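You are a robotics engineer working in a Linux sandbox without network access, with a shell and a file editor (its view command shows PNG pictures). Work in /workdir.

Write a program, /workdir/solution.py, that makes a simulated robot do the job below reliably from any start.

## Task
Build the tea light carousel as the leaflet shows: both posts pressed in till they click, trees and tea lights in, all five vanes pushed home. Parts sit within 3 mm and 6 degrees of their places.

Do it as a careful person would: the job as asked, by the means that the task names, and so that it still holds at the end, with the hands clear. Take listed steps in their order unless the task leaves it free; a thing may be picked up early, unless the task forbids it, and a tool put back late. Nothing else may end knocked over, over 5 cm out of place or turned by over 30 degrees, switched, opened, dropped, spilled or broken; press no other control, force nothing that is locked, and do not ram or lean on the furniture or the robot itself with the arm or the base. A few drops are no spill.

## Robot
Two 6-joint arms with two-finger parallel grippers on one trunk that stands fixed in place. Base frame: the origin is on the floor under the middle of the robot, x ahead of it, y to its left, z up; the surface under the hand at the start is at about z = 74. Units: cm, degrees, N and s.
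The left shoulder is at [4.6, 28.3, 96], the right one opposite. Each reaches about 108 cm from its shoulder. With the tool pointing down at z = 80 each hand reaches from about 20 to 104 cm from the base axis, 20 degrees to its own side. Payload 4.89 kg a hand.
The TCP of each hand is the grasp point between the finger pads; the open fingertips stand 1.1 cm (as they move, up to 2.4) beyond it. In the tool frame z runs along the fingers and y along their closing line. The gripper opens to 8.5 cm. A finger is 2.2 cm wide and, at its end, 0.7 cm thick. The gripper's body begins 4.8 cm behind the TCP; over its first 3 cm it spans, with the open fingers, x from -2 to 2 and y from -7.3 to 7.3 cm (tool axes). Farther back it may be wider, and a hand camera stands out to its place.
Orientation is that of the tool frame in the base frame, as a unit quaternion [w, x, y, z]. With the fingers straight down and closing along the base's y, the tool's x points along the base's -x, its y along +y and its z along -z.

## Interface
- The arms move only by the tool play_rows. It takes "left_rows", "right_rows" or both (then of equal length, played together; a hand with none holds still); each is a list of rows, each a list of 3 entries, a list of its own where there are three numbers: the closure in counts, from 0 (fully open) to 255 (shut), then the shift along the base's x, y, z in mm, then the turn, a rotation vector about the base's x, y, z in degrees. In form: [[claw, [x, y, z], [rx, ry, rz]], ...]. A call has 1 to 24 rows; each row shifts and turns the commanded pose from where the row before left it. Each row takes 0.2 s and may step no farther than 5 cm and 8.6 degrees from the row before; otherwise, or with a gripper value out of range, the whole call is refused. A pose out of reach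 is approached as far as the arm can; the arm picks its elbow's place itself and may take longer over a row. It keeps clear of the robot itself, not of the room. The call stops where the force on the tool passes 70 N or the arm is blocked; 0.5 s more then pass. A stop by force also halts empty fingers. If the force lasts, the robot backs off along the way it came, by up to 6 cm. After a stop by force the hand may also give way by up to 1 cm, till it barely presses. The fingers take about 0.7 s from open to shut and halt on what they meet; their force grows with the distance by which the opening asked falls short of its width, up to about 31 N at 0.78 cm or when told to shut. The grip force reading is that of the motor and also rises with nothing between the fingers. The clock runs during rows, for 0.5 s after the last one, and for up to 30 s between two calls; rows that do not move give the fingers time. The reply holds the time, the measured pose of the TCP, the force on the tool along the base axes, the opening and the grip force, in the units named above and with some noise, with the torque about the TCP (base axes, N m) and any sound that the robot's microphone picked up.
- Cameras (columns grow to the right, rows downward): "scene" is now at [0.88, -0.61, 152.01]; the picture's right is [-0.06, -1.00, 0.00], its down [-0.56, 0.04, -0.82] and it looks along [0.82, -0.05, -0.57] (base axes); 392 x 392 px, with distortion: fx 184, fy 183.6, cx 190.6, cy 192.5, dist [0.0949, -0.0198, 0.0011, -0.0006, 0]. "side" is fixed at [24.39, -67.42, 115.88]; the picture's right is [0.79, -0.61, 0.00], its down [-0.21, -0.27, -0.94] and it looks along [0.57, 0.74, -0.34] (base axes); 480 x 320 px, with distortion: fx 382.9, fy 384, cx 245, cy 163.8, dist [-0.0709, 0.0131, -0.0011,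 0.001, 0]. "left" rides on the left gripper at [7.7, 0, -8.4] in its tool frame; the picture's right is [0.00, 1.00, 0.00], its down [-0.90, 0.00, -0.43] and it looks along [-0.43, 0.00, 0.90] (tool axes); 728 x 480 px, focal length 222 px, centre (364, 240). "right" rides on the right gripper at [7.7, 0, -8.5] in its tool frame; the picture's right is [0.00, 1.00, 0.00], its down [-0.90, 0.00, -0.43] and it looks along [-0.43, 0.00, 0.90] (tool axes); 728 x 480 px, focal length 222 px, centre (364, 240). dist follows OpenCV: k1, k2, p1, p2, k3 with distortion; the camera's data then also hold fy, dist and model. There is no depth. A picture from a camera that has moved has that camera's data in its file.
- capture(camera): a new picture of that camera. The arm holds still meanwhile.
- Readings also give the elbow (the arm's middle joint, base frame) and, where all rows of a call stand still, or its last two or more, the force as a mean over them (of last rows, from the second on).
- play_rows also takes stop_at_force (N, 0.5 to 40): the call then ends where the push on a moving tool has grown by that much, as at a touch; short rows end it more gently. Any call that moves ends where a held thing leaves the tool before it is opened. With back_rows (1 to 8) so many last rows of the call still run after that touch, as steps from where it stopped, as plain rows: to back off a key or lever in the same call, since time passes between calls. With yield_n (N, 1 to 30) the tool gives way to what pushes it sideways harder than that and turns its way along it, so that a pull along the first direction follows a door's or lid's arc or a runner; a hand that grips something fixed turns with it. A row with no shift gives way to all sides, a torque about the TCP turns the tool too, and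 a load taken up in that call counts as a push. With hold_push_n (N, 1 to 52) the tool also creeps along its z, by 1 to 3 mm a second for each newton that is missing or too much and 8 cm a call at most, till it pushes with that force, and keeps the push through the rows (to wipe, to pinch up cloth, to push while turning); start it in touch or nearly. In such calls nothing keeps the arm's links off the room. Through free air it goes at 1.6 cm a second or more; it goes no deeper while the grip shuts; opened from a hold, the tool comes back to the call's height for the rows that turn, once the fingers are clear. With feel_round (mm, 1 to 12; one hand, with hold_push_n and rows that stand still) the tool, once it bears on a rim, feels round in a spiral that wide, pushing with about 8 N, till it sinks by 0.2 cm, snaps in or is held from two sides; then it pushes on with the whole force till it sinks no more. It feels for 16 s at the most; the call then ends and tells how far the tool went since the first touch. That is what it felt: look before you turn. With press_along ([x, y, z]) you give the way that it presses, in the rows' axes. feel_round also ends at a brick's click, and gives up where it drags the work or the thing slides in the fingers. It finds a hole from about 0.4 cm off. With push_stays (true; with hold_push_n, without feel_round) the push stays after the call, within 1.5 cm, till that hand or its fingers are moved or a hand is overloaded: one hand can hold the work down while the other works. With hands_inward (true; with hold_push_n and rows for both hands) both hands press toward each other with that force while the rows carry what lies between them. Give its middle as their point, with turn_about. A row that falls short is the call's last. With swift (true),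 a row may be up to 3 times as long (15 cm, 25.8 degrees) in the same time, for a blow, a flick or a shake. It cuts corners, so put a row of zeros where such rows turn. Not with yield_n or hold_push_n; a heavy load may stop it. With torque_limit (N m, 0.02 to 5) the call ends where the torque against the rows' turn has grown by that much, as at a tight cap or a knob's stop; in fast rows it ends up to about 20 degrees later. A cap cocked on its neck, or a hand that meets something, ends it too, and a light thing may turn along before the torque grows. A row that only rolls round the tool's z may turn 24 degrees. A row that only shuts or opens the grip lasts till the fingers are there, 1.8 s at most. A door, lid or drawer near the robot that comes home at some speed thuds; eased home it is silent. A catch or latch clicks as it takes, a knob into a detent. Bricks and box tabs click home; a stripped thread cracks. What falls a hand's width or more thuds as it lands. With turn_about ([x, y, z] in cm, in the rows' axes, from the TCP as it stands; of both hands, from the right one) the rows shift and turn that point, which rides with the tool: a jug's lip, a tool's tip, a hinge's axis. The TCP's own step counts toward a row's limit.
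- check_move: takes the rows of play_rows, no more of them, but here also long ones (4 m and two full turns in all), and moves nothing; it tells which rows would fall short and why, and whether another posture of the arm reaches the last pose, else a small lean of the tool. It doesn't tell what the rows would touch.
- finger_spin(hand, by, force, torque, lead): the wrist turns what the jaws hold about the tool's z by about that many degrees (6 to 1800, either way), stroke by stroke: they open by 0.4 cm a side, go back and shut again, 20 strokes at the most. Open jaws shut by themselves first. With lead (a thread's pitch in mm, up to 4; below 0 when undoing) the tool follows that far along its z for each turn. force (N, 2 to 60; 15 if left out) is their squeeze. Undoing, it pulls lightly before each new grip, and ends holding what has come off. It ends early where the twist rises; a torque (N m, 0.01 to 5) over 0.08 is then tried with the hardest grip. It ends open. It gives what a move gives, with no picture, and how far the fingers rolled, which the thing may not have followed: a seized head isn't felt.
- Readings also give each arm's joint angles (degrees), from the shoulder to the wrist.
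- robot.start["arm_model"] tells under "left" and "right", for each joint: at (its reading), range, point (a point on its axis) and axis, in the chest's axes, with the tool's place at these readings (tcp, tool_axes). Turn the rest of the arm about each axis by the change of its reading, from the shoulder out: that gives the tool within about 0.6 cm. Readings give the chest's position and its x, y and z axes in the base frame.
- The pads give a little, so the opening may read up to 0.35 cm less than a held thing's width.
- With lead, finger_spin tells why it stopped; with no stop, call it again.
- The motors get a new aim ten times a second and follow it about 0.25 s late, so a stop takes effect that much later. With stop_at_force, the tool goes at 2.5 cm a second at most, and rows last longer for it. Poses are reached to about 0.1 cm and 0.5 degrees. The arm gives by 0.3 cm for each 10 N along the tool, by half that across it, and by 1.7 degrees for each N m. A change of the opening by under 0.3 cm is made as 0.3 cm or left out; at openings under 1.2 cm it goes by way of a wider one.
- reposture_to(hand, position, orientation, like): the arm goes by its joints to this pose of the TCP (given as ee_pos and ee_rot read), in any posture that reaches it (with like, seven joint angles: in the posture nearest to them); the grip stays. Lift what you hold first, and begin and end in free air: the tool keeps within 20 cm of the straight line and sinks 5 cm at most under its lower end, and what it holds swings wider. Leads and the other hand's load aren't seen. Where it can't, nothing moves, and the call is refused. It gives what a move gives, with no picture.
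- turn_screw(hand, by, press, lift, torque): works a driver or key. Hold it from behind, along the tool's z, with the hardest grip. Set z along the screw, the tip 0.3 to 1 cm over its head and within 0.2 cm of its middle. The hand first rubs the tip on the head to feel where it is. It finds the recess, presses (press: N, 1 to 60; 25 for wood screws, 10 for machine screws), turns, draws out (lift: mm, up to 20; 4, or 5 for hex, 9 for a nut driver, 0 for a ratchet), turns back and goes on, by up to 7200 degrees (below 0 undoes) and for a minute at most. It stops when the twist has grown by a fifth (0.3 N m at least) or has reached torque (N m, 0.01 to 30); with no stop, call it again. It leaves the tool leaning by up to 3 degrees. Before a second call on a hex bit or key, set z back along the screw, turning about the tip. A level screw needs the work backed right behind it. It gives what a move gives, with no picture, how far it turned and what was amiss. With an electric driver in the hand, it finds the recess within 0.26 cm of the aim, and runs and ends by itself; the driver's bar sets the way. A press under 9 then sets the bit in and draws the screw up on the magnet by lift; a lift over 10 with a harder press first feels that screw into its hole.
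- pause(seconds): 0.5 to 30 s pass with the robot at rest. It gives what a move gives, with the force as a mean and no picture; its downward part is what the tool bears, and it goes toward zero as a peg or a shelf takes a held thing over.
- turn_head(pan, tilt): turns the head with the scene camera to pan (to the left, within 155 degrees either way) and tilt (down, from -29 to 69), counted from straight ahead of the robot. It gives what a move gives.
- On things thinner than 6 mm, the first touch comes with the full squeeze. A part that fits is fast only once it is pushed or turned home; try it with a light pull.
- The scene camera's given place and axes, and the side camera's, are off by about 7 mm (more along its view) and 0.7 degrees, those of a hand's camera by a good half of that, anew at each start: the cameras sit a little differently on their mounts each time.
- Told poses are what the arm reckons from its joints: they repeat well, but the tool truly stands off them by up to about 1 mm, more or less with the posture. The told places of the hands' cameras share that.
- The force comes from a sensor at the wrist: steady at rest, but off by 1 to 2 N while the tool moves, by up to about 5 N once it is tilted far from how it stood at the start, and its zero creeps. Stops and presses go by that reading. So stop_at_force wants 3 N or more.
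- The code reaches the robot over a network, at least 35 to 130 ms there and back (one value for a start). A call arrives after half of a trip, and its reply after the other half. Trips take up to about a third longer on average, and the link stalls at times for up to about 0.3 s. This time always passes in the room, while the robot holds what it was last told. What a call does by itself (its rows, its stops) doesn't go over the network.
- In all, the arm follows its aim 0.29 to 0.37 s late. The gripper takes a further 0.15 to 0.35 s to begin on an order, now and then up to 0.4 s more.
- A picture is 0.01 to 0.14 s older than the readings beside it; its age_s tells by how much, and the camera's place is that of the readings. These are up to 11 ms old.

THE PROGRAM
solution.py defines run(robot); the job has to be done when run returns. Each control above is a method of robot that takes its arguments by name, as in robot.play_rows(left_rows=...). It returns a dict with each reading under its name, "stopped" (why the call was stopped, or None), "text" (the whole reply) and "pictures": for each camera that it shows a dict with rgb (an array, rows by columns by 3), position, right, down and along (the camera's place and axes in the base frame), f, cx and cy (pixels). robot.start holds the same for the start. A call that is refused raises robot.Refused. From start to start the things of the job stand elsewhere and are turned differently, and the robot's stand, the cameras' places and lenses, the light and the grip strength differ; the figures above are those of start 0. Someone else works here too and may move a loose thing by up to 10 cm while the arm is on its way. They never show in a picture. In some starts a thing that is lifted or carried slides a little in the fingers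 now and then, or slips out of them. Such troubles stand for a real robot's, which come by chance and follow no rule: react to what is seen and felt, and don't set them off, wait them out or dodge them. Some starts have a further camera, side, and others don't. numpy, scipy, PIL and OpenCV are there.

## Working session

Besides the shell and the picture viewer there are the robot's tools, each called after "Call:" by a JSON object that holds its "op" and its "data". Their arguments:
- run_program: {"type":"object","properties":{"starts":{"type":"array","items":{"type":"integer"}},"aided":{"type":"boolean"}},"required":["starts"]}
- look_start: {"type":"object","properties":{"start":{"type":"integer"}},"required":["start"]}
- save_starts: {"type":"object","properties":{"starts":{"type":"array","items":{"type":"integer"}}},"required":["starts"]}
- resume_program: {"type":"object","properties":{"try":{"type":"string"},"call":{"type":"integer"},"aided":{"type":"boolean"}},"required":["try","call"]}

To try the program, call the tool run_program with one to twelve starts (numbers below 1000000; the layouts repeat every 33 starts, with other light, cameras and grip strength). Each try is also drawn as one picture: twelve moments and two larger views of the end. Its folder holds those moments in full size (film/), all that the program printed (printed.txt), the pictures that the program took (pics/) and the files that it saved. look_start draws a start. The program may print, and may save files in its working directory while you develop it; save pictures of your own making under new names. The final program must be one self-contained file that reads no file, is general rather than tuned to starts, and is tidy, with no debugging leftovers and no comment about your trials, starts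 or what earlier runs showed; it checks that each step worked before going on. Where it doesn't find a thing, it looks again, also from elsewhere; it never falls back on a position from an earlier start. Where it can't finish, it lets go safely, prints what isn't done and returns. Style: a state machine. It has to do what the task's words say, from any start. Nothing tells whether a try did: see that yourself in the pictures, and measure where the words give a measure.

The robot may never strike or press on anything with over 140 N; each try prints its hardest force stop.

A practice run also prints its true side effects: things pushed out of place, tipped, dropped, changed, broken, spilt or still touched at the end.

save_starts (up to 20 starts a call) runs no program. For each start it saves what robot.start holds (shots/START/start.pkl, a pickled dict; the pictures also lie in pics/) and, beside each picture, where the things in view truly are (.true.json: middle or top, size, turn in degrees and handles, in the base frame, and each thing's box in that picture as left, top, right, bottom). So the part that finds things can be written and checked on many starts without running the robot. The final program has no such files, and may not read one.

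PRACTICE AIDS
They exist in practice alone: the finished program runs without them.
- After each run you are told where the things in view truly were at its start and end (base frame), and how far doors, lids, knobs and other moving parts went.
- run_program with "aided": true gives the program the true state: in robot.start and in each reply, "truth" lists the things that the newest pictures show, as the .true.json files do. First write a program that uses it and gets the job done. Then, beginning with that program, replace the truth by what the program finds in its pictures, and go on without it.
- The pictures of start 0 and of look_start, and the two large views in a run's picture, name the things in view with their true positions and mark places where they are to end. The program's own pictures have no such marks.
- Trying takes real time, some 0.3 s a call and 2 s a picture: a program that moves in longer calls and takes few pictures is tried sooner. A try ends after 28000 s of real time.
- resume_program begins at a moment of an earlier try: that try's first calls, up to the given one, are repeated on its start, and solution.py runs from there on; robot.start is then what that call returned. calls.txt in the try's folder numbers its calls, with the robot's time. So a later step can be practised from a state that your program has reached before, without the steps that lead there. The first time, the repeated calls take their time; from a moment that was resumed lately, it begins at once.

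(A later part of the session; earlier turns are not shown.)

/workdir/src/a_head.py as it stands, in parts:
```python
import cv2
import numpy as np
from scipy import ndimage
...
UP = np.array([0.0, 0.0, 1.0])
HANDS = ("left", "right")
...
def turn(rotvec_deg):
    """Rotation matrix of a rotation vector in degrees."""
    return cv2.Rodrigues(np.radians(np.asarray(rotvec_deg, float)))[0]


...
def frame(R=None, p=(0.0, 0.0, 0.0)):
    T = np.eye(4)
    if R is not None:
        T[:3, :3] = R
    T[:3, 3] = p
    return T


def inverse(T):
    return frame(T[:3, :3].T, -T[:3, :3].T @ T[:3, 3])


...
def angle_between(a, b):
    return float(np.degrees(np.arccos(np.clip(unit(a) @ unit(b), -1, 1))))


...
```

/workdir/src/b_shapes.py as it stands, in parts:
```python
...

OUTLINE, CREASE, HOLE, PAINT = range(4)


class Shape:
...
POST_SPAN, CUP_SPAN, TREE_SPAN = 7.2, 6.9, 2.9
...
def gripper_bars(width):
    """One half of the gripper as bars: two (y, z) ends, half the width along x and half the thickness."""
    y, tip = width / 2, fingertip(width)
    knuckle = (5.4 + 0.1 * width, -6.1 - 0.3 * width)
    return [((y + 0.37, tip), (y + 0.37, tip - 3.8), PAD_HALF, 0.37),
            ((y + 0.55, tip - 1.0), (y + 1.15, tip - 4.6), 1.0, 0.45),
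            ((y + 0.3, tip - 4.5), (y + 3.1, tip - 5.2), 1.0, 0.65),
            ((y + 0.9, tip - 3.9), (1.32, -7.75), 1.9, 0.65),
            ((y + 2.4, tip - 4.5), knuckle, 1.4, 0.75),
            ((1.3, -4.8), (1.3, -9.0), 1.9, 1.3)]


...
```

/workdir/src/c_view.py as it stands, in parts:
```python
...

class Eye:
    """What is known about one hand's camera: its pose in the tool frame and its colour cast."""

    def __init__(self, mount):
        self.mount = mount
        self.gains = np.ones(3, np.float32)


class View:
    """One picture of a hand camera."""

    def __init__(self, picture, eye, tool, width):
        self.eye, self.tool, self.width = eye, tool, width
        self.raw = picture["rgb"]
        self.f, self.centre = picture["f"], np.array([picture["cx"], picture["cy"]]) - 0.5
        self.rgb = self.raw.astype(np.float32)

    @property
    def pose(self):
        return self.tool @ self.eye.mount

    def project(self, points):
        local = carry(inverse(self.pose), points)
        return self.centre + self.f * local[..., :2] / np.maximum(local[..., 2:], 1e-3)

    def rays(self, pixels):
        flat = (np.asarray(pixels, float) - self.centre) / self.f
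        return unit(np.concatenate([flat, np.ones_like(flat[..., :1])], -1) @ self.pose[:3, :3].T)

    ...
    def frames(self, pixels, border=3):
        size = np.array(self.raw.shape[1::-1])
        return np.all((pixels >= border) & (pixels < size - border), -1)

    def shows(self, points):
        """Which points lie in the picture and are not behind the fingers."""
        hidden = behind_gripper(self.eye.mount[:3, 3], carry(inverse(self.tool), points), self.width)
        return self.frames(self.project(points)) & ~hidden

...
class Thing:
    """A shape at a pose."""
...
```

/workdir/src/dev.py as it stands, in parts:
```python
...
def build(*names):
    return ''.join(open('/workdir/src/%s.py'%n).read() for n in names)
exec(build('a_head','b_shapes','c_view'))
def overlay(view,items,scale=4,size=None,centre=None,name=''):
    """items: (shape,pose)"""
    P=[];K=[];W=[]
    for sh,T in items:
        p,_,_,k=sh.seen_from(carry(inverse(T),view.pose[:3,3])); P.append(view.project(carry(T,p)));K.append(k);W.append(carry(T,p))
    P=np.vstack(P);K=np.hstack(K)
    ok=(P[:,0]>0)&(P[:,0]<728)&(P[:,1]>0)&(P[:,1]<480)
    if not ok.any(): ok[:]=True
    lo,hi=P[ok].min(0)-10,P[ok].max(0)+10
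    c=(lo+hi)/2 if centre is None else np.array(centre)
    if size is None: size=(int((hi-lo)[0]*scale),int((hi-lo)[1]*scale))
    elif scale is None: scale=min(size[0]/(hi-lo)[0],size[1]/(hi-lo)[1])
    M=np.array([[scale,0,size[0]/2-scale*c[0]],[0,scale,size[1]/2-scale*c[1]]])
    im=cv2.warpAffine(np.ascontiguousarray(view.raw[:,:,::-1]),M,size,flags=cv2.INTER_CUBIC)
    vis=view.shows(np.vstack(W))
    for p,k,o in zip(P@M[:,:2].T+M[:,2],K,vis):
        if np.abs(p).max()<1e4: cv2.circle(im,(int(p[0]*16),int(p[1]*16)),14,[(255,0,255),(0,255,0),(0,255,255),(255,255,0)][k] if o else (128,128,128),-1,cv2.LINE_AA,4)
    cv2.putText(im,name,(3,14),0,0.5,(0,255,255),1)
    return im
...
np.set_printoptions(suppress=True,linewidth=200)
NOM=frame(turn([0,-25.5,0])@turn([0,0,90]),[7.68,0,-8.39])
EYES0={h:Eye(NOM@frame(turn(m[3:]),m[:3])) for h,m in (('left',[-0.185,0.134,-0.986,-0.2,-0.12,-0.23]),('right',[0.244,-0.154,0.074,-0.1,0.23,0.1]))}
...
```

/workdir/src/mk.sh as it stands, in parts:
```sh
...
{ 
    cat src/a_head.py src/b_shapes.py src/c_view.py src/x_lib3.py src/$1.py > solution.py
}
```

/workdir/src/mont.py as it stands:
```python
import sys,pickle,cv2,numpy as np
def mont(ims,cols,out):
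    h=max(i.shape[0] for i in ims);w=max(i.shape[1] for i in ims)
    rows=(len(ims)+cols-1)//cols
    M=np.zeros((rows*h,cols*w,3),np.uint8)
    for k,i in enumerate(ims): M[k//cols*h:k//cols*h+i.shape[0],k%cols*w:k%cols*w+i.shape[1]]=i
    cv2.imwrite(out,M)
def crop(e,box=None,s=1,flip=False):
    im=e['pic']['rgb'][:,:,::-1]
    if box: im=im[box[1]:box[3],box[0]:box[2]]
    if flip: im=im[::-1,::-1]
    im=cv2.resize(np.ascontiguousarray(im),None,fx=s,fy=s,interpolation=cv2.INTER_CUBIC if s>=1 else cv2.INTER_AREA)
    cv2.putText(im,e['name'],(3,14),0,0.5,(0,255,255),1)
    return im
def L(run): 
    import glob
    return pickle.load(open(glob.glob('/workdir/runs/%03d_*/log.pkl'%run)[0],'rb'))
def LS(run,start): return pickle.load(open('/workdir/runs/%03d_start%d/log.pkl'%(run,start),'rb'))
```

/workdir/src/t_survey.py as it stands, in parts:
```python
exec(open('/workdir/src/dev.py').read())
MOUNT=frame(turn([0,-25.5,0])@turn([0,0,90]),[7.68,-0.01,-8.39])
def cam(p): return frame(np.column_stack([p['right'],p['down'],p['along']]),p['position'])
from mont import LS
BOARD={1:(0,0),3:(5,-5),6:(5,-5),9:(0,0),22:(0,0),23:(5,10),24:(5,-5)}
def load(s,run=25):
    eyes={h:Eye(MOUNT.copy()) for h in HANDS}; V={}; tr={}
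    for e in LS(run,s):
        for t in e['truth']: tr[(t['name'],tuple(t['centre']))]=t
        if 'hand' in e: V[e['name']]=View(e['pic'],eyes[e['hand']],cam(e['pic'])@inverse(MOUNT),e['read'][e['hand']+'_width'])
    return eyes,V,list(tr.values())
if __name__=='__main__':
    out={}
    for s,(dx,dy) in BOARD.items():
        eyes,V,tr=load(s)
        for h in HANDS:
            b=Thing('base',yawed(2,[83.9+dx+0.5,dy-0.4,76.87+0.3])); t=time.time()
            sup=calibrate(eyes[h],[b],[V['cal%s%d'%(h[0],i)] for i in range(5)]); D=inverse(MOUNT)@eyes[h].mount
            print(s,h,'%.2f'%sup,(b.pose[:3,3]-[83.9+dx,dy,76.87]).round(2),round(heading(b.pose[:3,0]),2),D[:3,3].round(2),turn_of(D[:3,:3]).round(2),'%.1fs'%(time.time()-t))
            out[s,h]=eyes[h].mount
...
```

View /workdir/v/o.png

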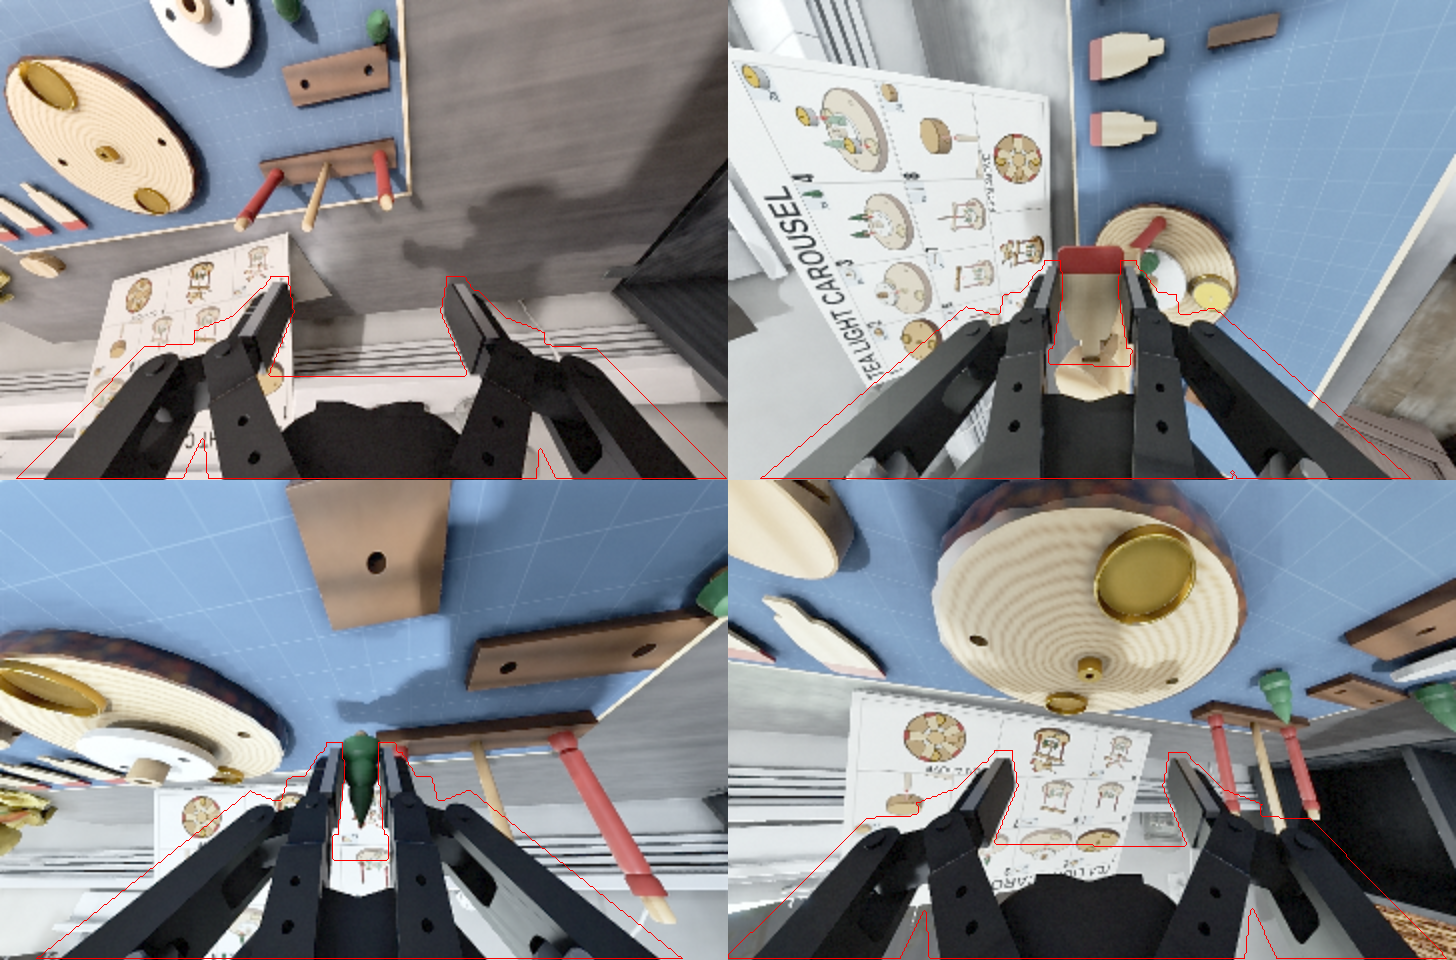

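```bash
cd /workdir; python3 - <<'EOF'
s=open('src/c_view.py').read()
old=s[s.index('class Eye:'):s.index('    @property\n    def pose(self):')]
new='''MOUNT = frame(turn([0, -25.5, 0]) @ turn([0, 0, 90]), (7.68, -0.01, -8.39))
MAT_COLOUR = np.log([90.0, 120.0, 165.0])


def log_colours(rgb):
    return np.log(cv2.GaussianBlur(rgb.astype(np.float32), (0, 0), 0.7) + 6)


def bluish(logs):
    return (logs[..., 2] - logs[..., 0] > 0.3) & (logs[..., 2] - logs[..., 1] > 0.08)


class Eye:
    """What is known about one hand's camera: its pose in the tool frame and its colour cast."""

    def __init__(self):
        self.mount = MOUNT.copy()
        self.cast = np.zeros(3)

    def balance(self, views):
        """Takes the colour cast from the blue mat."""
        logs = np.concatenate([log_colours(view.rgb)[::3, ::3] for view in views])
        mat = logs[bluish(logs) & (logs[..., 2] > 4.3)]
        if len(mat) > 500:
            self.cast = np.median(mat, 0) - MAT_COLOUR


class View:
    """One picture of a hand camera."""

    def __init__(self, picture, eye, width):
        camera = frame(np.column_stack([picture[axis] for axis in ("right", "down", "along")]), picture["position"])
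        self.eye, self.tool, self.width = eye, camera @ inverse(MOUNT), width
        self.f, self.centre = picture["f"], np.array([picture["cx"], picture["cy"]]) - 0.5
        self.rgb = picture["rgb"].astype(np.float32)

    @cached_property
    def paints(self):
        """Each pixel's colour class."""
        red, green, blue = np.moveaxis(log_colours(self.rgb) - self.eye.cast, -1, 0)
        a, b = red - green, blue - green
        rules = {BLUE: (b - a > 0.36) & (b > 0.14),
                 GREEN: (a < -0.17) & (b < -0.04),
                 RED: (a > 0.22) & (b > -0.35 * a),
                 YELLOW: (b < -0.3) & (b < -0.12 - 2.3 * a),
                 BROWN: (a > 0.15) & (green < 4.0 + 1.6 * a),
                 PALE: green > np.interp(b, [-0.2, -0.03, 0.02], [4.2, 4.75, 4.95])}
        paints = np.select(list(rules.values()), list(rules), DULL).astype(np.uint8)
        rows, columns = np.mgrid[0:paints.shape[0]:4, 0:paints.shape[1]:4] + 1.5
        far = self.pose[:3, 3] + 30 * self.rays(np.column_stack([columns.ravel(), rows.ravel()]))
        hidden = ~self.shows(far).reshape(rows.shape)
        paints[np.kron(hidden, np.ones((4, 4), bool))[:paints.shape[0], :paints.shape[1]]] = UNSEEN
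        return paints

'''
s=s.replace(old,new).replace("self.raw.shape[1::-1]","self.rgb.shape[1::-1]")
open('src/c_view.py','w').write(s)
s=open('src/a_head.py').read()
s=s.replace("import cv2\n","from functools import cached_property\n\nimport cv2\n")
open('src/a_head.py','w').write(s)
s=open('src/b_shapes.py').read()
s=s.replace("OUTLINE, CREASE, HOLE, PAINT = range(4)\n","OUTLINE, CREASE, HOLE, PAINT = range(4)\nPALE, RED, GREEN, YELLOW, BROWN, BLUE, DULL, UNSEEN = range(8)\n")
s=s.replace("((1.3, -4.8), (1.3, -9.0), 1.9, 1.3)]","((1.3, -5.1), (1.3, -9.0), 1.8, 1.3)]")
open('src/b_shapes.py','w').write(s)
s=open('src/dev.py').read()
s=s.replace("view.raw[:,:,::-1]","view.rgb[:,:,::-1].astype(np.uint8)").replace("build('a_head','b_shapes','c_view')","build('a_head','b_shapes','c_view','d_find')")
s=s[:s.index("NOM=frame")]+'''
from mont import LS
def eye_with(m):
    e=Eye(); e.mount=m; return e
def views_of(log,eyes): return {e['name']:View(e['pic'],eyes[e['hand']],e['read'][e['hand']+'_width']) for e in log if 'hand' in e}
def views33(*runs):
    m,b=pickle.load(open('/workdir/runs/013_start33/cal.pkl','rb'))
    return views_of([e for r in runs for e in L(r)],{h:eye_with(m[h]) for h in HANDS})
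BOARD={1:(0,0),3:(5,-5),6:(5,-5),9:(0,0),22:(0,0),23:(5,10),24:(5,-5)}
def load(s,run=25,cal=True):
    M=pickle.load(open('/workdir/v/mounts25.pkl','rb')); log=LS(run,s)
    eyes={h:eye_with(M[s,h] if cal else MOUNT.copy()) for h in HANDS}; V=views_of(log,eyes)
    for h in HANDS: eyes[h].balance([v for v in V.values() if v.eye is eyes[h]])
    return eyes,V,list({(t['name'],tuple(t['centre'])):t for e in log for t in e['truth']}.values())
PAL=np.array([(170,220,250),(0,0,255),(0,200,0),(0,255,255),(0,60,130),(200,100,30),(70,70,70),(0,0,0)],np.uint8)
'''
open('src/dev.py','w').write(s)
EOF
touch src/d_find.py; cat > /tmp/a.py <<'EOF'
exec(open('/workdir/src/dev.py').read())
ims=[]
for s,n in ((24,'sl1'),(24,'sr1'),(22,'sl3'),(22,'sr1'),(1,'sl0'),(9,'sr3')):
    eyes,V,tr=load(s); t=time.time(); ims.append(PAL[V[n].paints][399::-1,::-1]); print(time.time()-t)
mont(ims,2,'/workdir/v/o.png')
EOF
python3 /tmp/a.py
```

```text
0.08060932159423828
0.0748593807220459
0.07231473922729492
0.07294535636901855
0.07311868667602539
0.07575154304504395
```

View /workdir/v/o.png

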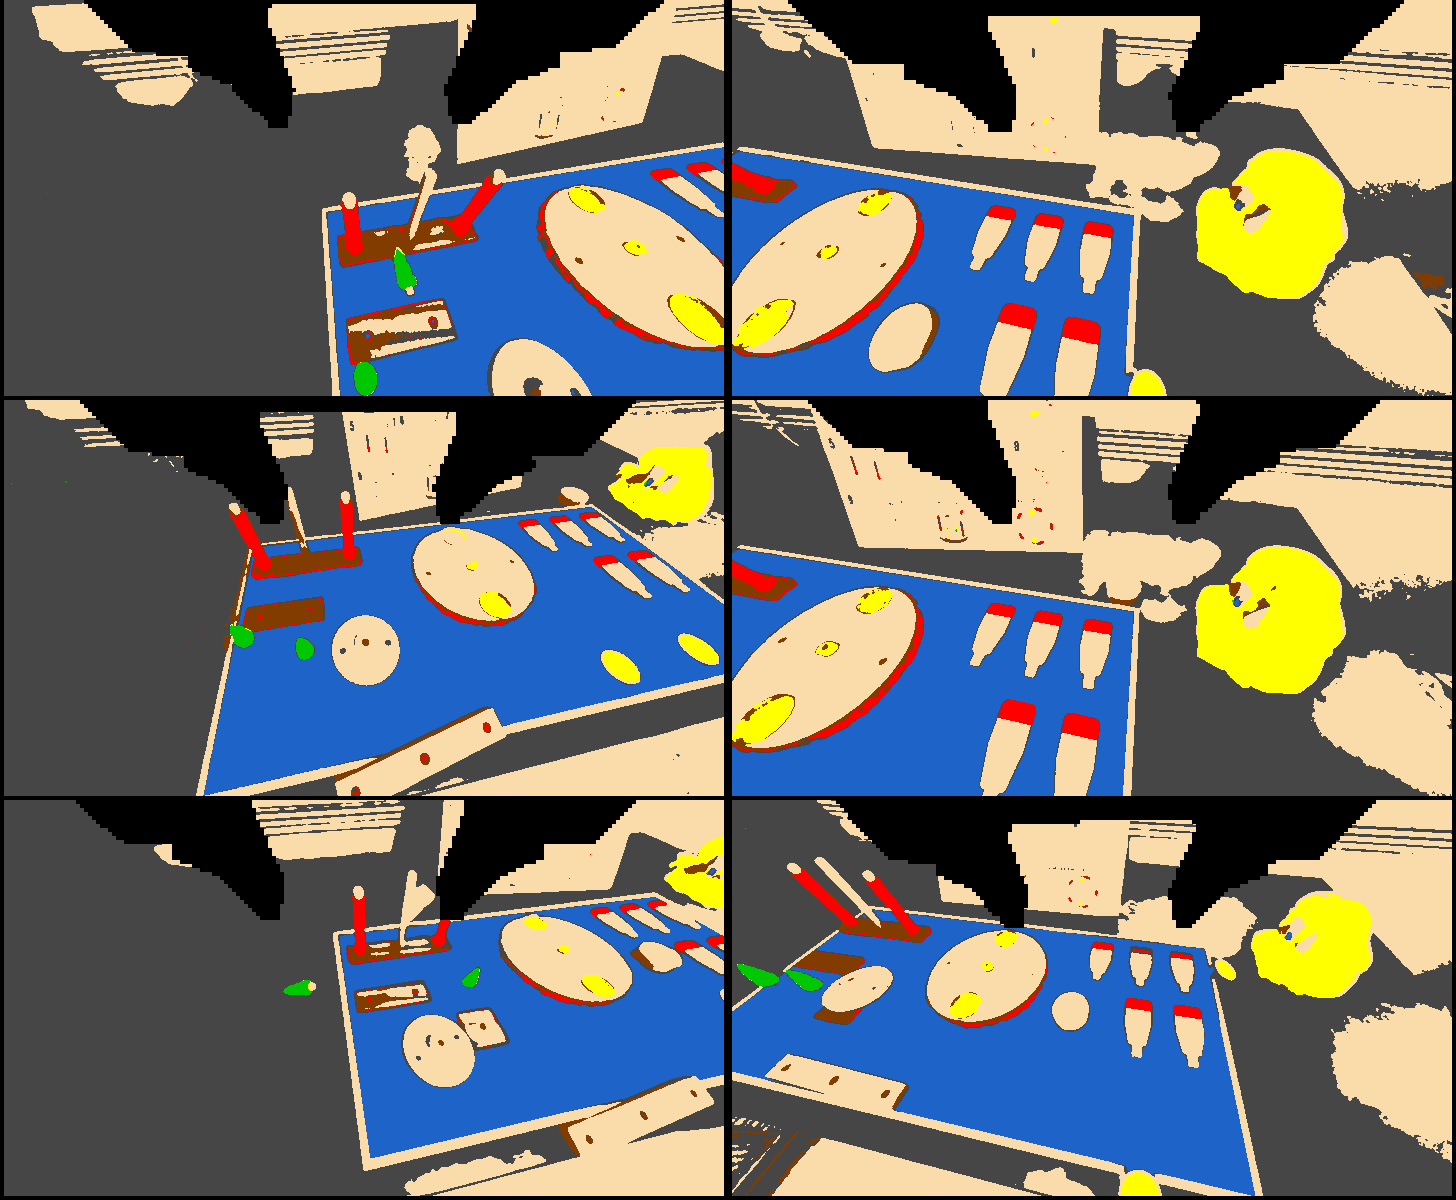

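```bash
cd /workdir; python3 - <<'EOF'
s=open('src/c_view.py').read()
old=s[s.index("                 BROWN: (a > 0.15)"):s.index("        paints = np.select")]
s=s.replace(old,'''                 BROWN: (a > 0.11 - 0.5 * b) & (a > 0.13),
                 WOOD: (b - a < -0.055) & (green > 4.1),
                 WHITE: green > 4.9}
''')
open('src/c_view.py','w').write(s)
s=open('src/b_shapes.py').read()
s=s.replace("PALE, RED, GREEN, YELLOW, BROWN, BLUE, DULL, UNSEEN = range(8)","WOOD, WHITE, RED, GREEN, YELLOW, BROWN, BLUE, DULL, UNSEEN = range(9)")
open('src/b_shapes.py','w').write(s)
s=open('src/dev.py').read()
s=s.replace("[(170,220,250),","[(120,190,240),(255,255,255),")
open('src/dev.py','w').write(s)
EOF
cat > src/d_find.py <<'EOF'


# --------------------------------------------------------------------------- finding things

def circle(radius, z, count, at=(0.0, 0.0)):
    phi = np.linspace(0, 2 * np.pi, count, endpoint=False)
    return [(at[0] + radius * np.cos(a), at[1] + radius * np.sin(a), z) for a in phi]


def lattice(xs, ys, zs):
    return [(x, y, z) for x in xs for y in ys for z in zs]


def leanings(tilts, step):
    """Turns that lean an upright thing by each tilt toward all sides, about step degrees apart."""
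    return [turn([0, 0, yaw]) @ turn([0, tilt, 0]) for tilt in tilts
            for yaw in np.linspace(0, 360, max(1, round(360 / step * np.sin(np.radians(tilt)))), endpoint=False)]


def attitudes(yaws, pitches, rolls):
    return [turn([0, 0, yaw]) @ turn([0, pitch, 0]) @ turn([roll, 0, 0]) for yaw in yaws for pitch in pitches for roll in rolls]


class Pattern:
    """How a part shows in colour: groups of points on it and beside it, and the ways in which it may lie."""

    def __init__(self, anchor, turns, on, beside):
        self.anchor, self.turns, self.key = np.array(anchor, float), np.array(turns), on[0][0]
        groups = [(c, p, 1 / len(on)) for c, p in on] + [(c, p, -0.8 / len(beside)) for c, p in beside]
        self.points = np.vstack([points for _, points, _ in groups])
        self.colours = np.concatenate([[colour] * len(points) for colour, points, _ in groups])
        self.weights = np.concatenate([[share / len(points)] * len(points) for _, points, share in groups])


PATTERNS = {
    "base": Pattern((0, 0, 0.6), attitudes(range(0, 180, 4), [0], [0]),
                    [(YELLOW, circle(0.5, 0.6, 4) + circle(1.5, 0.2, 8, (CUP_SPAN, 0)) + circle(1.5, 0.2, 8, (-CUP_SPAN, 0))),
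                     (WOOD, circle(3.0, 0, 8) + circle(2.8, 0, 8, (0, 5.5)) + circle(2.8, 0, 8, (0, -5.5)))],
                    [(WOOD, circle(10.0, 0, 20)), (YELLOW, circle(2.7, 0.2, 8, (CUP_SPAN, 0)) + circle(2.7, 0.2, 8, (-CUP_SPAN, 0)))]),
    "turntable": Pattern((2.0, 0, 0.6), attitudes(range(0, 360, 90), [-12, 0, 12], [-12, 0, 12]),
                         [(WHITE, circle(2.0, 0.6, 6) + circle(3.7, 0.6, 14))],
                         [(WHITE, circle(4.8, 0.6, 16) + circle(0.6, 2.0, 4))]),
    "tree": Pattern((0, 0, 2.0), leanings([0, 20, 40, 60, 80, 98], 12),
                    [(GREEN, circle(0.7, 1.1, 6) + circle(0.4, 2.2, 4) + lattice([0], [0], [1.0, 3.0, 3.6, 4.2]))],
                    [(GREEN, circle(1.6, 1.2, 6) + circle(1.3, 2.9, 6) + circle(0.9, 4.3, 6) + circle(0.7, 0.1, 6))]),
    "light": Pattern((0, 0, 1.5), leanings([0, 14, 28], 14),
                     [(YELLOW, circle(0.7, 1.5, 4) + circle(1.4, 1.5, 10))], [(YELLOW, circle(2.3, 1.5, 12))]),
    "post": Pattern((0, 0, 6.7), leanings([0, 6, 14, 25, 40, 55, 65, 73, 81, 89], 7),
                    [(RED, lattice([0], [0], np.linspace(1.6, 11.8, 12)))],
                    [(RED, [p for z in (3, 6.7, 10.4) for p in circle(1.3, z, 4)] + lattice([0], [0], [0.2, 0.7, 12.7, 13.2]))]),
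    "spindle": Pattern((0, 0, 7.5), leanings([0, 5, 11, 20, 35, 50, 62, 70, 77, 84, 90], 6),
                       [(WOOD, lattice([0], [0], np.linspace(0.6, 14.6, 12)))],
                       [(WOOD, [p for z in (2.5, 7.5, 12.5) for p in circle(1.1, z, 4)] + lattice([0], [0], [-0.9, -0.5, 15.5, 15.9]))]),
    "bridge": Pattern((3.6, 0, 0.7), attitudes(range(0, 180, 5), [-14, -7, 0, 7, 14], [-22, 0, 22]),
                      [(WOOD, lattice([-8.2, -5.5, -3.5, -1.5, 1.5, 3.5, 5.5, 8.2], [-0.85, 0.85], [0.7]))],
                      [(WOOD, lattice([-7, -3.5, 0, 3.5, 7], [-1.9, 1.9], [0.9]) + lattice([-9.3, 9.3], [-0.8, 0, 0.8], [0.9]))]),
    "hub": Pattern((0, 0, 1.7), leanings([0, 14, 28], 14),
                   [(WOOD, circle(1.0, 1.7, 4) + circle(2.1, 1.7, 10))],
                   [(WOOD, circle(3.2, 1.8, 14) + circle(2.1, 3.0, 6))]),
    "vane": Pattern((7.4, 0, 0), attitudes(range(0, 360, 10), [-30, -15, 0, 15, 30], [-30, 0, 30]),
                    [(RED, lattice([7.0, 7.8], [-1.3, 0, 1.3], [0])),
                     (WOOD, lattice([4.5, 6.0], [-1.3, 1.3], [0]) + lattice([2.2], [-0.8, 0.8], [0]) + [(0.6, 0, 0)])],
                    [(RED, lattice([6.0, 8.8], [-1.2, 1.2], [0]) + lattice([7.4], [-2.4, 2.4], [0])),
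                     (WOOD, lattice([3.0, 5.5], [-2.3, 2.3], [0]) + lattice([0.6], [-1.2, 1.2], [0]))]),
}


class Votes:
    """For each cell of a box of space: the share of the views that see each colour there."""

    STEP = 0.4

    def __init__(self, views, low, high):
        self.low = np.asarray(low, float)
        x, y, z = np.ix_(*(np.arange(a, b, self.STEP, dtype=np.float32) for a, b in zip(low, high)))
        counts = np.zeros((UNSEEN, x.size, y.size, z.size), np.uint8)
        for view in views:
            u, v, w = ((row[0] * x + row[3]) + row[1] * y + row[2] * z for row in inverse(view.pose)[:3].astype(np.float32))
            scale = np.float32(view.f) / np.maximum(w, 1)
            u, v = (scale * a + np.float32(c) for a, c in zip((u, v), view.centre))
            paints = cv2.remap(view.paints, u.reshape(x.size, -1), v.reshape(x.size, -1), cv2.INTER_NEAREST, borderValue=UNSEEN)
            paints = np.where(scale > view.f / 60, paints.reshape(w.shape), UNSEEN)
            for colour in range(UNSEEN):
                counts[colour] += paints == colour
        self.seen = counts.sum(0, dtype=np.uint8)
        self.shares = counts / np.maximum(self.seen, 2).astype(np.float32)

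    def places(self, cells):
        return self.low + self.STEP * np.stack(np.unravel_index(cells, self.seen.shape), -1)

    def search(self, kind, count):
        """The poses that best match the kind's pattern, as (score, pose), well apart from each other."""
        pattern, shares = PATTERNS[kind], self.shares.ravel()
        strides = np.array(self.seen.strides) // self.seen.itemsize
        cells = np.flatnonzero(self.shares[pattern.key] > 0.55)
        best, which = np.zeros(len(cells)), np.zeros(len(cells), int)
        gate = np.flatnonzero(pattern.weights > 0)[[0, -1]]
        for index, R in enumerate(pattern.turns):
            offsets = np.round((pattern.points - pattern.anchor) @ R.T / self.STEP).astype(int) @ strides + pattern.colours * self.seen.size
            open_ = np.flatnonzero(shares.take(cells[:, None] + offsets[gate], mode="clip").sum(1) > 0.7)
            scores = shares.take(cells[open_, None] + offsets, mode="clip") @ pattern.weights
            better = scores > best[open_]
            best[open_[better]], which[open_[better]] = scores[better], index
        turns = pattern.turns[which]
        origins = self.places(cells) - turns @ pattern.anchor
        middles = origins + turns @ pattern.points[pattern.weights > 0].mean(0)
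        found = []
        while len(found) < count and best.max(initial=0) > 0.25:
            i = best.argmax()
            found.append((best[i], frame(turns[i], origins[i])))
            best[np.linalg.norm(middles - middles[i], axis=1) < 1.9] = 0
        return found
EOF
cat > src/t_find.py <<'EOF'
exec(open('/workdir/src/dev.py').read())
N=dict(base=1,turntable=1,tree=2,light=2,post=2,spindle=1,bridge=1,hub=1,vane=5)
for s in map(int,sys.argv[1:]):
    dx,dy=BOARD[s]; eyes,V,tr=load(s); vs=[v for n,v in V.items() if n[0]=='s']
    t=time.time(); c=np.array([80.4+dx,dy,74.9]); votes=Votes(vs,c-[26,52,1.1],c+[28,52,20]); print(s,'votes %.1fs'%(time.time()-t))
    for k in N:
        t=time.time(); f=votes.search(k,N[k]+2); out=''
        for sc,T in f:
            m=Thing(k,T).middle; c=[x for x in tr if k in x['name'] and np.linalg.norm(m-x['centre'])<2.5]
            out+=' %.2f'%sc+('(e%.1f t%.0f/%d)'%(np.linalg.norm(m-c[0]['centre']),angle_between(T[:3,2],UP),c[0]['tilt']) if c else str(m.round().astype(int)))
        print('  ',k,'%.1fs'%(time.time()-t),out)
EOF
python3 src/t_find.py 1 22 24
```

```text
1 votes 1.0s
   base 0.4s  0.98(e0.1 t0/0) 0.36[78  0 76] 0.36[90  0 76]
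   turntable 1.7s  0.91(e0.2 t0/0) 0.66(e1.8 t17/0) 0.61[104 -48  94]
   tree 0.0s  0.74(e0.5 t40/99) 0.73(e0.4 t0/0) 0.65(e1.7 t80/99) 0.52(e1.7 t20/0)
   light 0.1s  1.00(e0.5 t0/0) 0.98[91  0 77] 0.94[77  0 77] 0.81(e0.4 t28/24)
   post 0.1s  0.70(e0.5 t6/0) 0.70(e0.5 t6/0) 0.65[ 92 -30  77] 0.62[ 92 -23  77]
   spindle 2.9s  0.83[72 37 75] 0.82[64 22 83] 0.82[ 97 -17  75]
   bridge 3.8s  0.84(e0.4 t0/18) 0.80[106  -8  94] 0.77[106 -10  94]
   hub 0.5s  0.83(e0.3 t14/0) 0.68[ 90 -31  75] 0.68[ 79 -24  75]
   vane 0.2s  1.00(e0.4 t0/0) 1.00(e0.4 t0/0) 0.99(e0.2 t0/0) 0.99(e0.4 t0/0) 0.97(e0.3 t0/0) 0.59(e1.6 t33/0) 0.56(e1.4 t15/0)
22 votes 1.0s
   base 0.7s  0.94(e0.5 t0/0) 0.34[90  0 76] 0.34[78  0 76]
   turntable 2.4s  0.90(e0.3 t0/0) 0.69(e1.8 t17/0) 0.62[ 97 -48  94]
   tree 0.0s  0.75(e0.4 t40/0) 0.74(e0.7 t40/0) 0.58[79 35 75] 0.55(e1.9 t80/0)
   light 0.1s  1.00(e0.2 t0/0) 1.00(e0.1 t0/0) 0.93[77  0 77] 0.89[91  0 77]
   post 0.1s  0.76[89 29 75] 0.70(e0.5 t6/0) 0.70[89 26 75] 0.70(e0.4 t6/0)
   spindle 2.4s  0.75(e0.6 t5/0) 0.73[70 37 75] 0.71[97 -1 75]
   bridge 2.3s  0.91(e1.2 t7/19) 0.82(e1.4 t26/19) 0.79(e2.4 t7/19)
   hub 0.2s  0.76(e0.3 t14/0) 0.69[106   1  94] 0.66(e1.7 t14/0)
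   vane 0.1s  0.94(e0.4 t0/0) 0.93(e0.5 t0/0) 0.93(e0.5 t0/0) 0.89(e0.4 t0/0) 0.84(e0.4 t0/0) 0.55(e2.1 t0/0) 0.54(e2.3 t0/0)
24 votes 0.9s
   base 0.4s  0.95(e0.1 t0/0) 0.35[83 -5 76] 0.34[95 -5 76]
   turntable 2.4s  0.89(e0.2 t0/0) 0.67[ 99 -53  94] 0.61(e2.3 t17/0)
   tree 0.0s  0.80(e0.6 t80/80) 0.72(e0.5 t0/0) 0.58(e1.7 t20/0) 0.52[84 31 75]
   light 0.1s  1.00(e0.2 t0/0) 0.97[82 -5 77] 0.89[96 -5 77] 0.75[ 96 -56  74]
   post 0.1s  0.69(e0.7 t6/0) 0.69(e0.5 t6/0) 0.66[ 97 -35  77] 0.65(e2.3 t14/0)
   spindle 2.0s  0.75(e0.6 t0/0) 0.65[69 15 76] 0.64[69 13 76]
   bridge 2.4s  0.93(e0.3 t0/0) 0.86(e1.9 t14/0) 0.80(e2.2 t0/0)
   hub 0.2s  0.84(e0.4 t14/0) 0.64[111  -7  94] 0.63[109 -11  77]
   vane 0.2s  0.93(e0.5 t0/0) 0.92(e0.7 t0/0) 0.83(e0.5 t0/0) 0.76(e0.7 t0/0) 0.71(e0.7 t0/0) 0.61(e2.3 t0/0) 0.55[ 96 -38  74]
```

```bash
cd /workdir; ls; ls src runs | head -80; wc -l src/*.py; cat src/a_head.py
```

```text
pics
runs
shots
solution.py
src
start0
v
runs:
003_start1
004_start0
005_start0
006_start0
007_start0
008_start0
009_start0
010_start0
011_start0
012_start0
012_start1
012_start2
012_start3
012_start33
012_start4
012_start66
012_start99
013_start33
014_start33
015_start33
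016_start33
017_start33
018_start33
019_start33
020_start33
021_start33
022_start33
023_start33
024_start33
025_start1
025_start22
025_start23
025_start24
025_start3
025_start6
025_start9

src:
a_head.py
b_shapes.py
c_view.py
d_find.py
dev.py
e1.py
e2.py
e3.py
e4.py
e5.py
e6.py
e7.py
e8.py
geo.py
mk.sh
mont.py
pr.sh
show.py
t1.py
t_cal.py
t_cal2.py
t_cal3.py
t_col.py
t_find.py
t_geo.py
t_hub2.py
t_ik.py
t_ik2.py
t_reach.py
t_survey.py
t_vane.py
t_vane2.py
x2.py
x3.py
x4.py
x_lib.py
x_lib2.py
x_lib3.py
  143 src/a_head.py
  291 src/b_shapes.py
  247 src/c_view.py
  112 src/d_find.py
   77 src/dev.py
   20 src/e1.py
   27 src/e2.py
   16 src/e3.py
   15 src/e4.py
   16 src/e5.py
   26 src/e6.py
    9 src/e7.py
   16 src/e8.py
   24 src/geo.py
   18 src/mont.py
    6 src/show.py
   20 src/t1.py
   29 src/t_cal.py
   27 src/t_cal2.py
    9 src/t_cal3.py
   42 src/t_col.py
   11 src/t_find.py
   42 src/t_geo.py
   17 src/t_hub2.py
   30 src/t_ik.py
   12 src/t_ik2.py
    7 src/t_reach.py
   21 src/t_survey.py
    7 src/t_vane.py
   14 src/t_vane2.py
   19 src/x2.py
   29 src/x3.py
   27 src/x4.py
   42 src/x_lib.py
   50 src/x_lib2.py
  133 src/x_lib3.py
 1651 total
from functools import cached_property

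import cv2
import numpy as np
from scipy import ndimage
from scipy.spatial.transform import Rotation

UP = np.array([0.0, 0.0, 1.0])
HANDS = ("left", "right")


# --------------------------------------------------------------------------- geometry

def unit(v):
    v = np.asarray(v, float)
    return v / np.maximum(np.linalg.norm(v, axis=-1, keepdims=True), 1e-12)


def turn(rotvec_deg):
    """Rotation matrix of a rotation vector in degrees."""
    return cv2.Rodrigues(np.radians(np.asarray(rotvec_deg, float)))[0]


def turn_of(R):
    """Rotation vector, in degrees, of a rotation matrix."""
    return np.degrees(Rotation.from_matrix(R).as_rotvec())


def frame(R=None, p=(0.0, 0.0, 0.0)):
    T = np.eye(4)
    if R is not None:
        T[:3, :3] = R
    T[:3, 3] = p
    return T


def inverse(T):
    return frame(T[:3, :3].T, -T[:3, :3].T @ T[:3, 3])


def carry(T, points):
    return np.asarray(points, float) @ T[:3, :3].T + T[:3, 3]


def shifted(T, by):
    return frame(T[:3, :3], T[:3, 3] + np.asarray(by, float))


def yawed(deg, p=(0.0, 0.0, 0.0)):
    return frame(turn([0, 0, deg]), p)


def angle_between(a, b):
    return float(np.degrees(np.arccos(np.clip(unit(a) @ unit(b), -1, 1))))


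def heading(v):
    return float(np.degrees(np.arctan2(v[1], v[0])))


def wrap(deg, period=360.0):
    return (deg + period / 2) % period - period / 2


def swing(a, b):
    """The shortest rotation that takes direction a to direction b."""
    axis = np.cross(unit(a), unit(b))
    if np.linalg.norm(axis) < 1e-9:
        axis = np.cross(a, [0.3, 0.5, 0.8])
    return turn(unit(axis) * angle_between(a, b))


def tool_turn(yaw, pitch, roll=0.0):
    """Fingers down, leant forward by pitch toward yaw; at roll 0 the camera is underneath."""
    return turn([0, 0, yaw]) @ turn([0, -pitch, 0]) @ np.diag([-1.0, 1.0, -1.0]) @ turn([0, 0, roll])


# --------------------------------------------------------------------------- kinematics

class Kinematics:
    """Closed-form model of one arm in the posture family in which it starts.

    A posture is (swivel, shoulder, forearm, wrist pitch, wrist yaw, roll) in degrees.
    """

    def __init__(self, start, hand):
        model = start["arm_model"][hand]
        chest = frame(np.array(start["chest axes"]).T, start["chest position"])
        real = [i for i, axis in enumerate(model["axis"]) if np.any(axis)]
        points = carry(chest, np.array(model["point"])[real])
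        axes = unit(np.array(model["axis"])[real] @ chest[:3, :3].T)
        tcp = carry(chest, model["tcp"])
        across = unit(axes[1] * [1, 1, 0])
        flat = points - np.outer(points @ across, across)
        wrist = points[4] + axes[4] * ((points[5] - points[4]) @ axes[4])
        self.shoulder = np.array([points[0, 0], points[0, 1], points[1, 2]])
        self.upper = np.linalg.norm(flat[2] - flat[1])
        self.fore = np.linalg.norm(flat[3] - flat[2])
        self.link = np.linalg.norm(wrist - across * (wrist @ across) - flat[3])
        self.offset = (wrist - self.shoulder) @ across
        self.tool = np.linalg.norm(tcp - wrist)

    def solve(self, T):
        """Postures for tool poses T (..., 4, 4), and by how many cm each lies within reach."""
        z, x = T[..., :3, 2], T[..., :3, 0]
        wrist = T[..., :3, 3] - self.tool * z - self.shoulder
        rho = np.maximum(np.hypot(wrist[..., 0], wrist[..., 1]), 15.0)
        swivel = np.arctan2(wrist[..., 1], wrist[..., 0]) - np.arcsin(self.offset / rho)
        out = np.stack([np.cos(swivel), np.sin(swivel), 0 * swivel], -1)
        across = np.cross(UP, out)
        link = unit(np.cross(z, across))
        end = wrist - self.link * link
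        r, h = np.sum(end * out, -1), end[..., 2]
        span = np.hypot(r, h)
        a, b = self.upper, self.fore
        rise = np.arctan2(h, r)
        upper = rise + np.arccos(np.clip((a * a + span ** 2 - b * b) / (2 * a * span), -1, 1))
        fore = rise - np.arccos(np.clip((b * b + span ** 2 - a * a) / (2 * b * span), -1, 1))
        pitch = np.arctan2(link[..., 2], np.sum(link * out, -1))
        lean = np.arcsin(np.clip(np.sum(z * across, -1), -1, 1))
        roll = np.arctan2(np.sum(np.cross(-link, x) * z, -1), np.sum(-link * x, -1))
        q = np.degrees(np.stack([swivel, upper, fore, pitch, lean, roll], -1))
        bend = q[..., 3] - q[..., 2]
        limits = np.minimum.reduce([171 - np.abs(q[..., 5]), 64 - np.abs(q[..., 4]), 150 - bend, bend + 45])
        return q, np.minimum.reduce([a + b - 0.1 - span, span - 32, limits / 4])

    def place(self, q):
        """Tool poses and the points (elbow, forearm end, wrist elbow, wrist) of postures q (..., 6)."""
        swivel, upper, fore, pitch, lean, roll = np.moveaxis(np.radians(q), -1, 0)[..., None]
        out = np.concatenate([np.cos(swivel), np.sin(swivel), 0 * swivel], -1)
        across = np.cross(UP, out)
        elbow = self.shoulder + self.upper * (np.cos(upper) * out + np.sin(upper) * UP)
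        end = elbow + self.fore * (np.cos(fore) * out + np.sin(fore) * UP)
        link = np.cos(pitch) * out + np.sin(pitch) * UP
        corner = end + self.offset * across
        wrist = corner + self.link * link
        z = np.cos(lean) * np.cross(across, link) + np.sin(lean) * across
        x = -np.cos(roll) * link - np.sin(roll) * np.cross(z, link)
        T = np.zeros(np.shape(q)[:-1] + (4, 4))
        T[..., :3, :] = np.stack([x, np.cross(z, x), z, wrist + self.tool * z], -1)
        T[..., 3, 3] = 1
        return T, np.stack([elbow, end, corner, wrist], -2)
```

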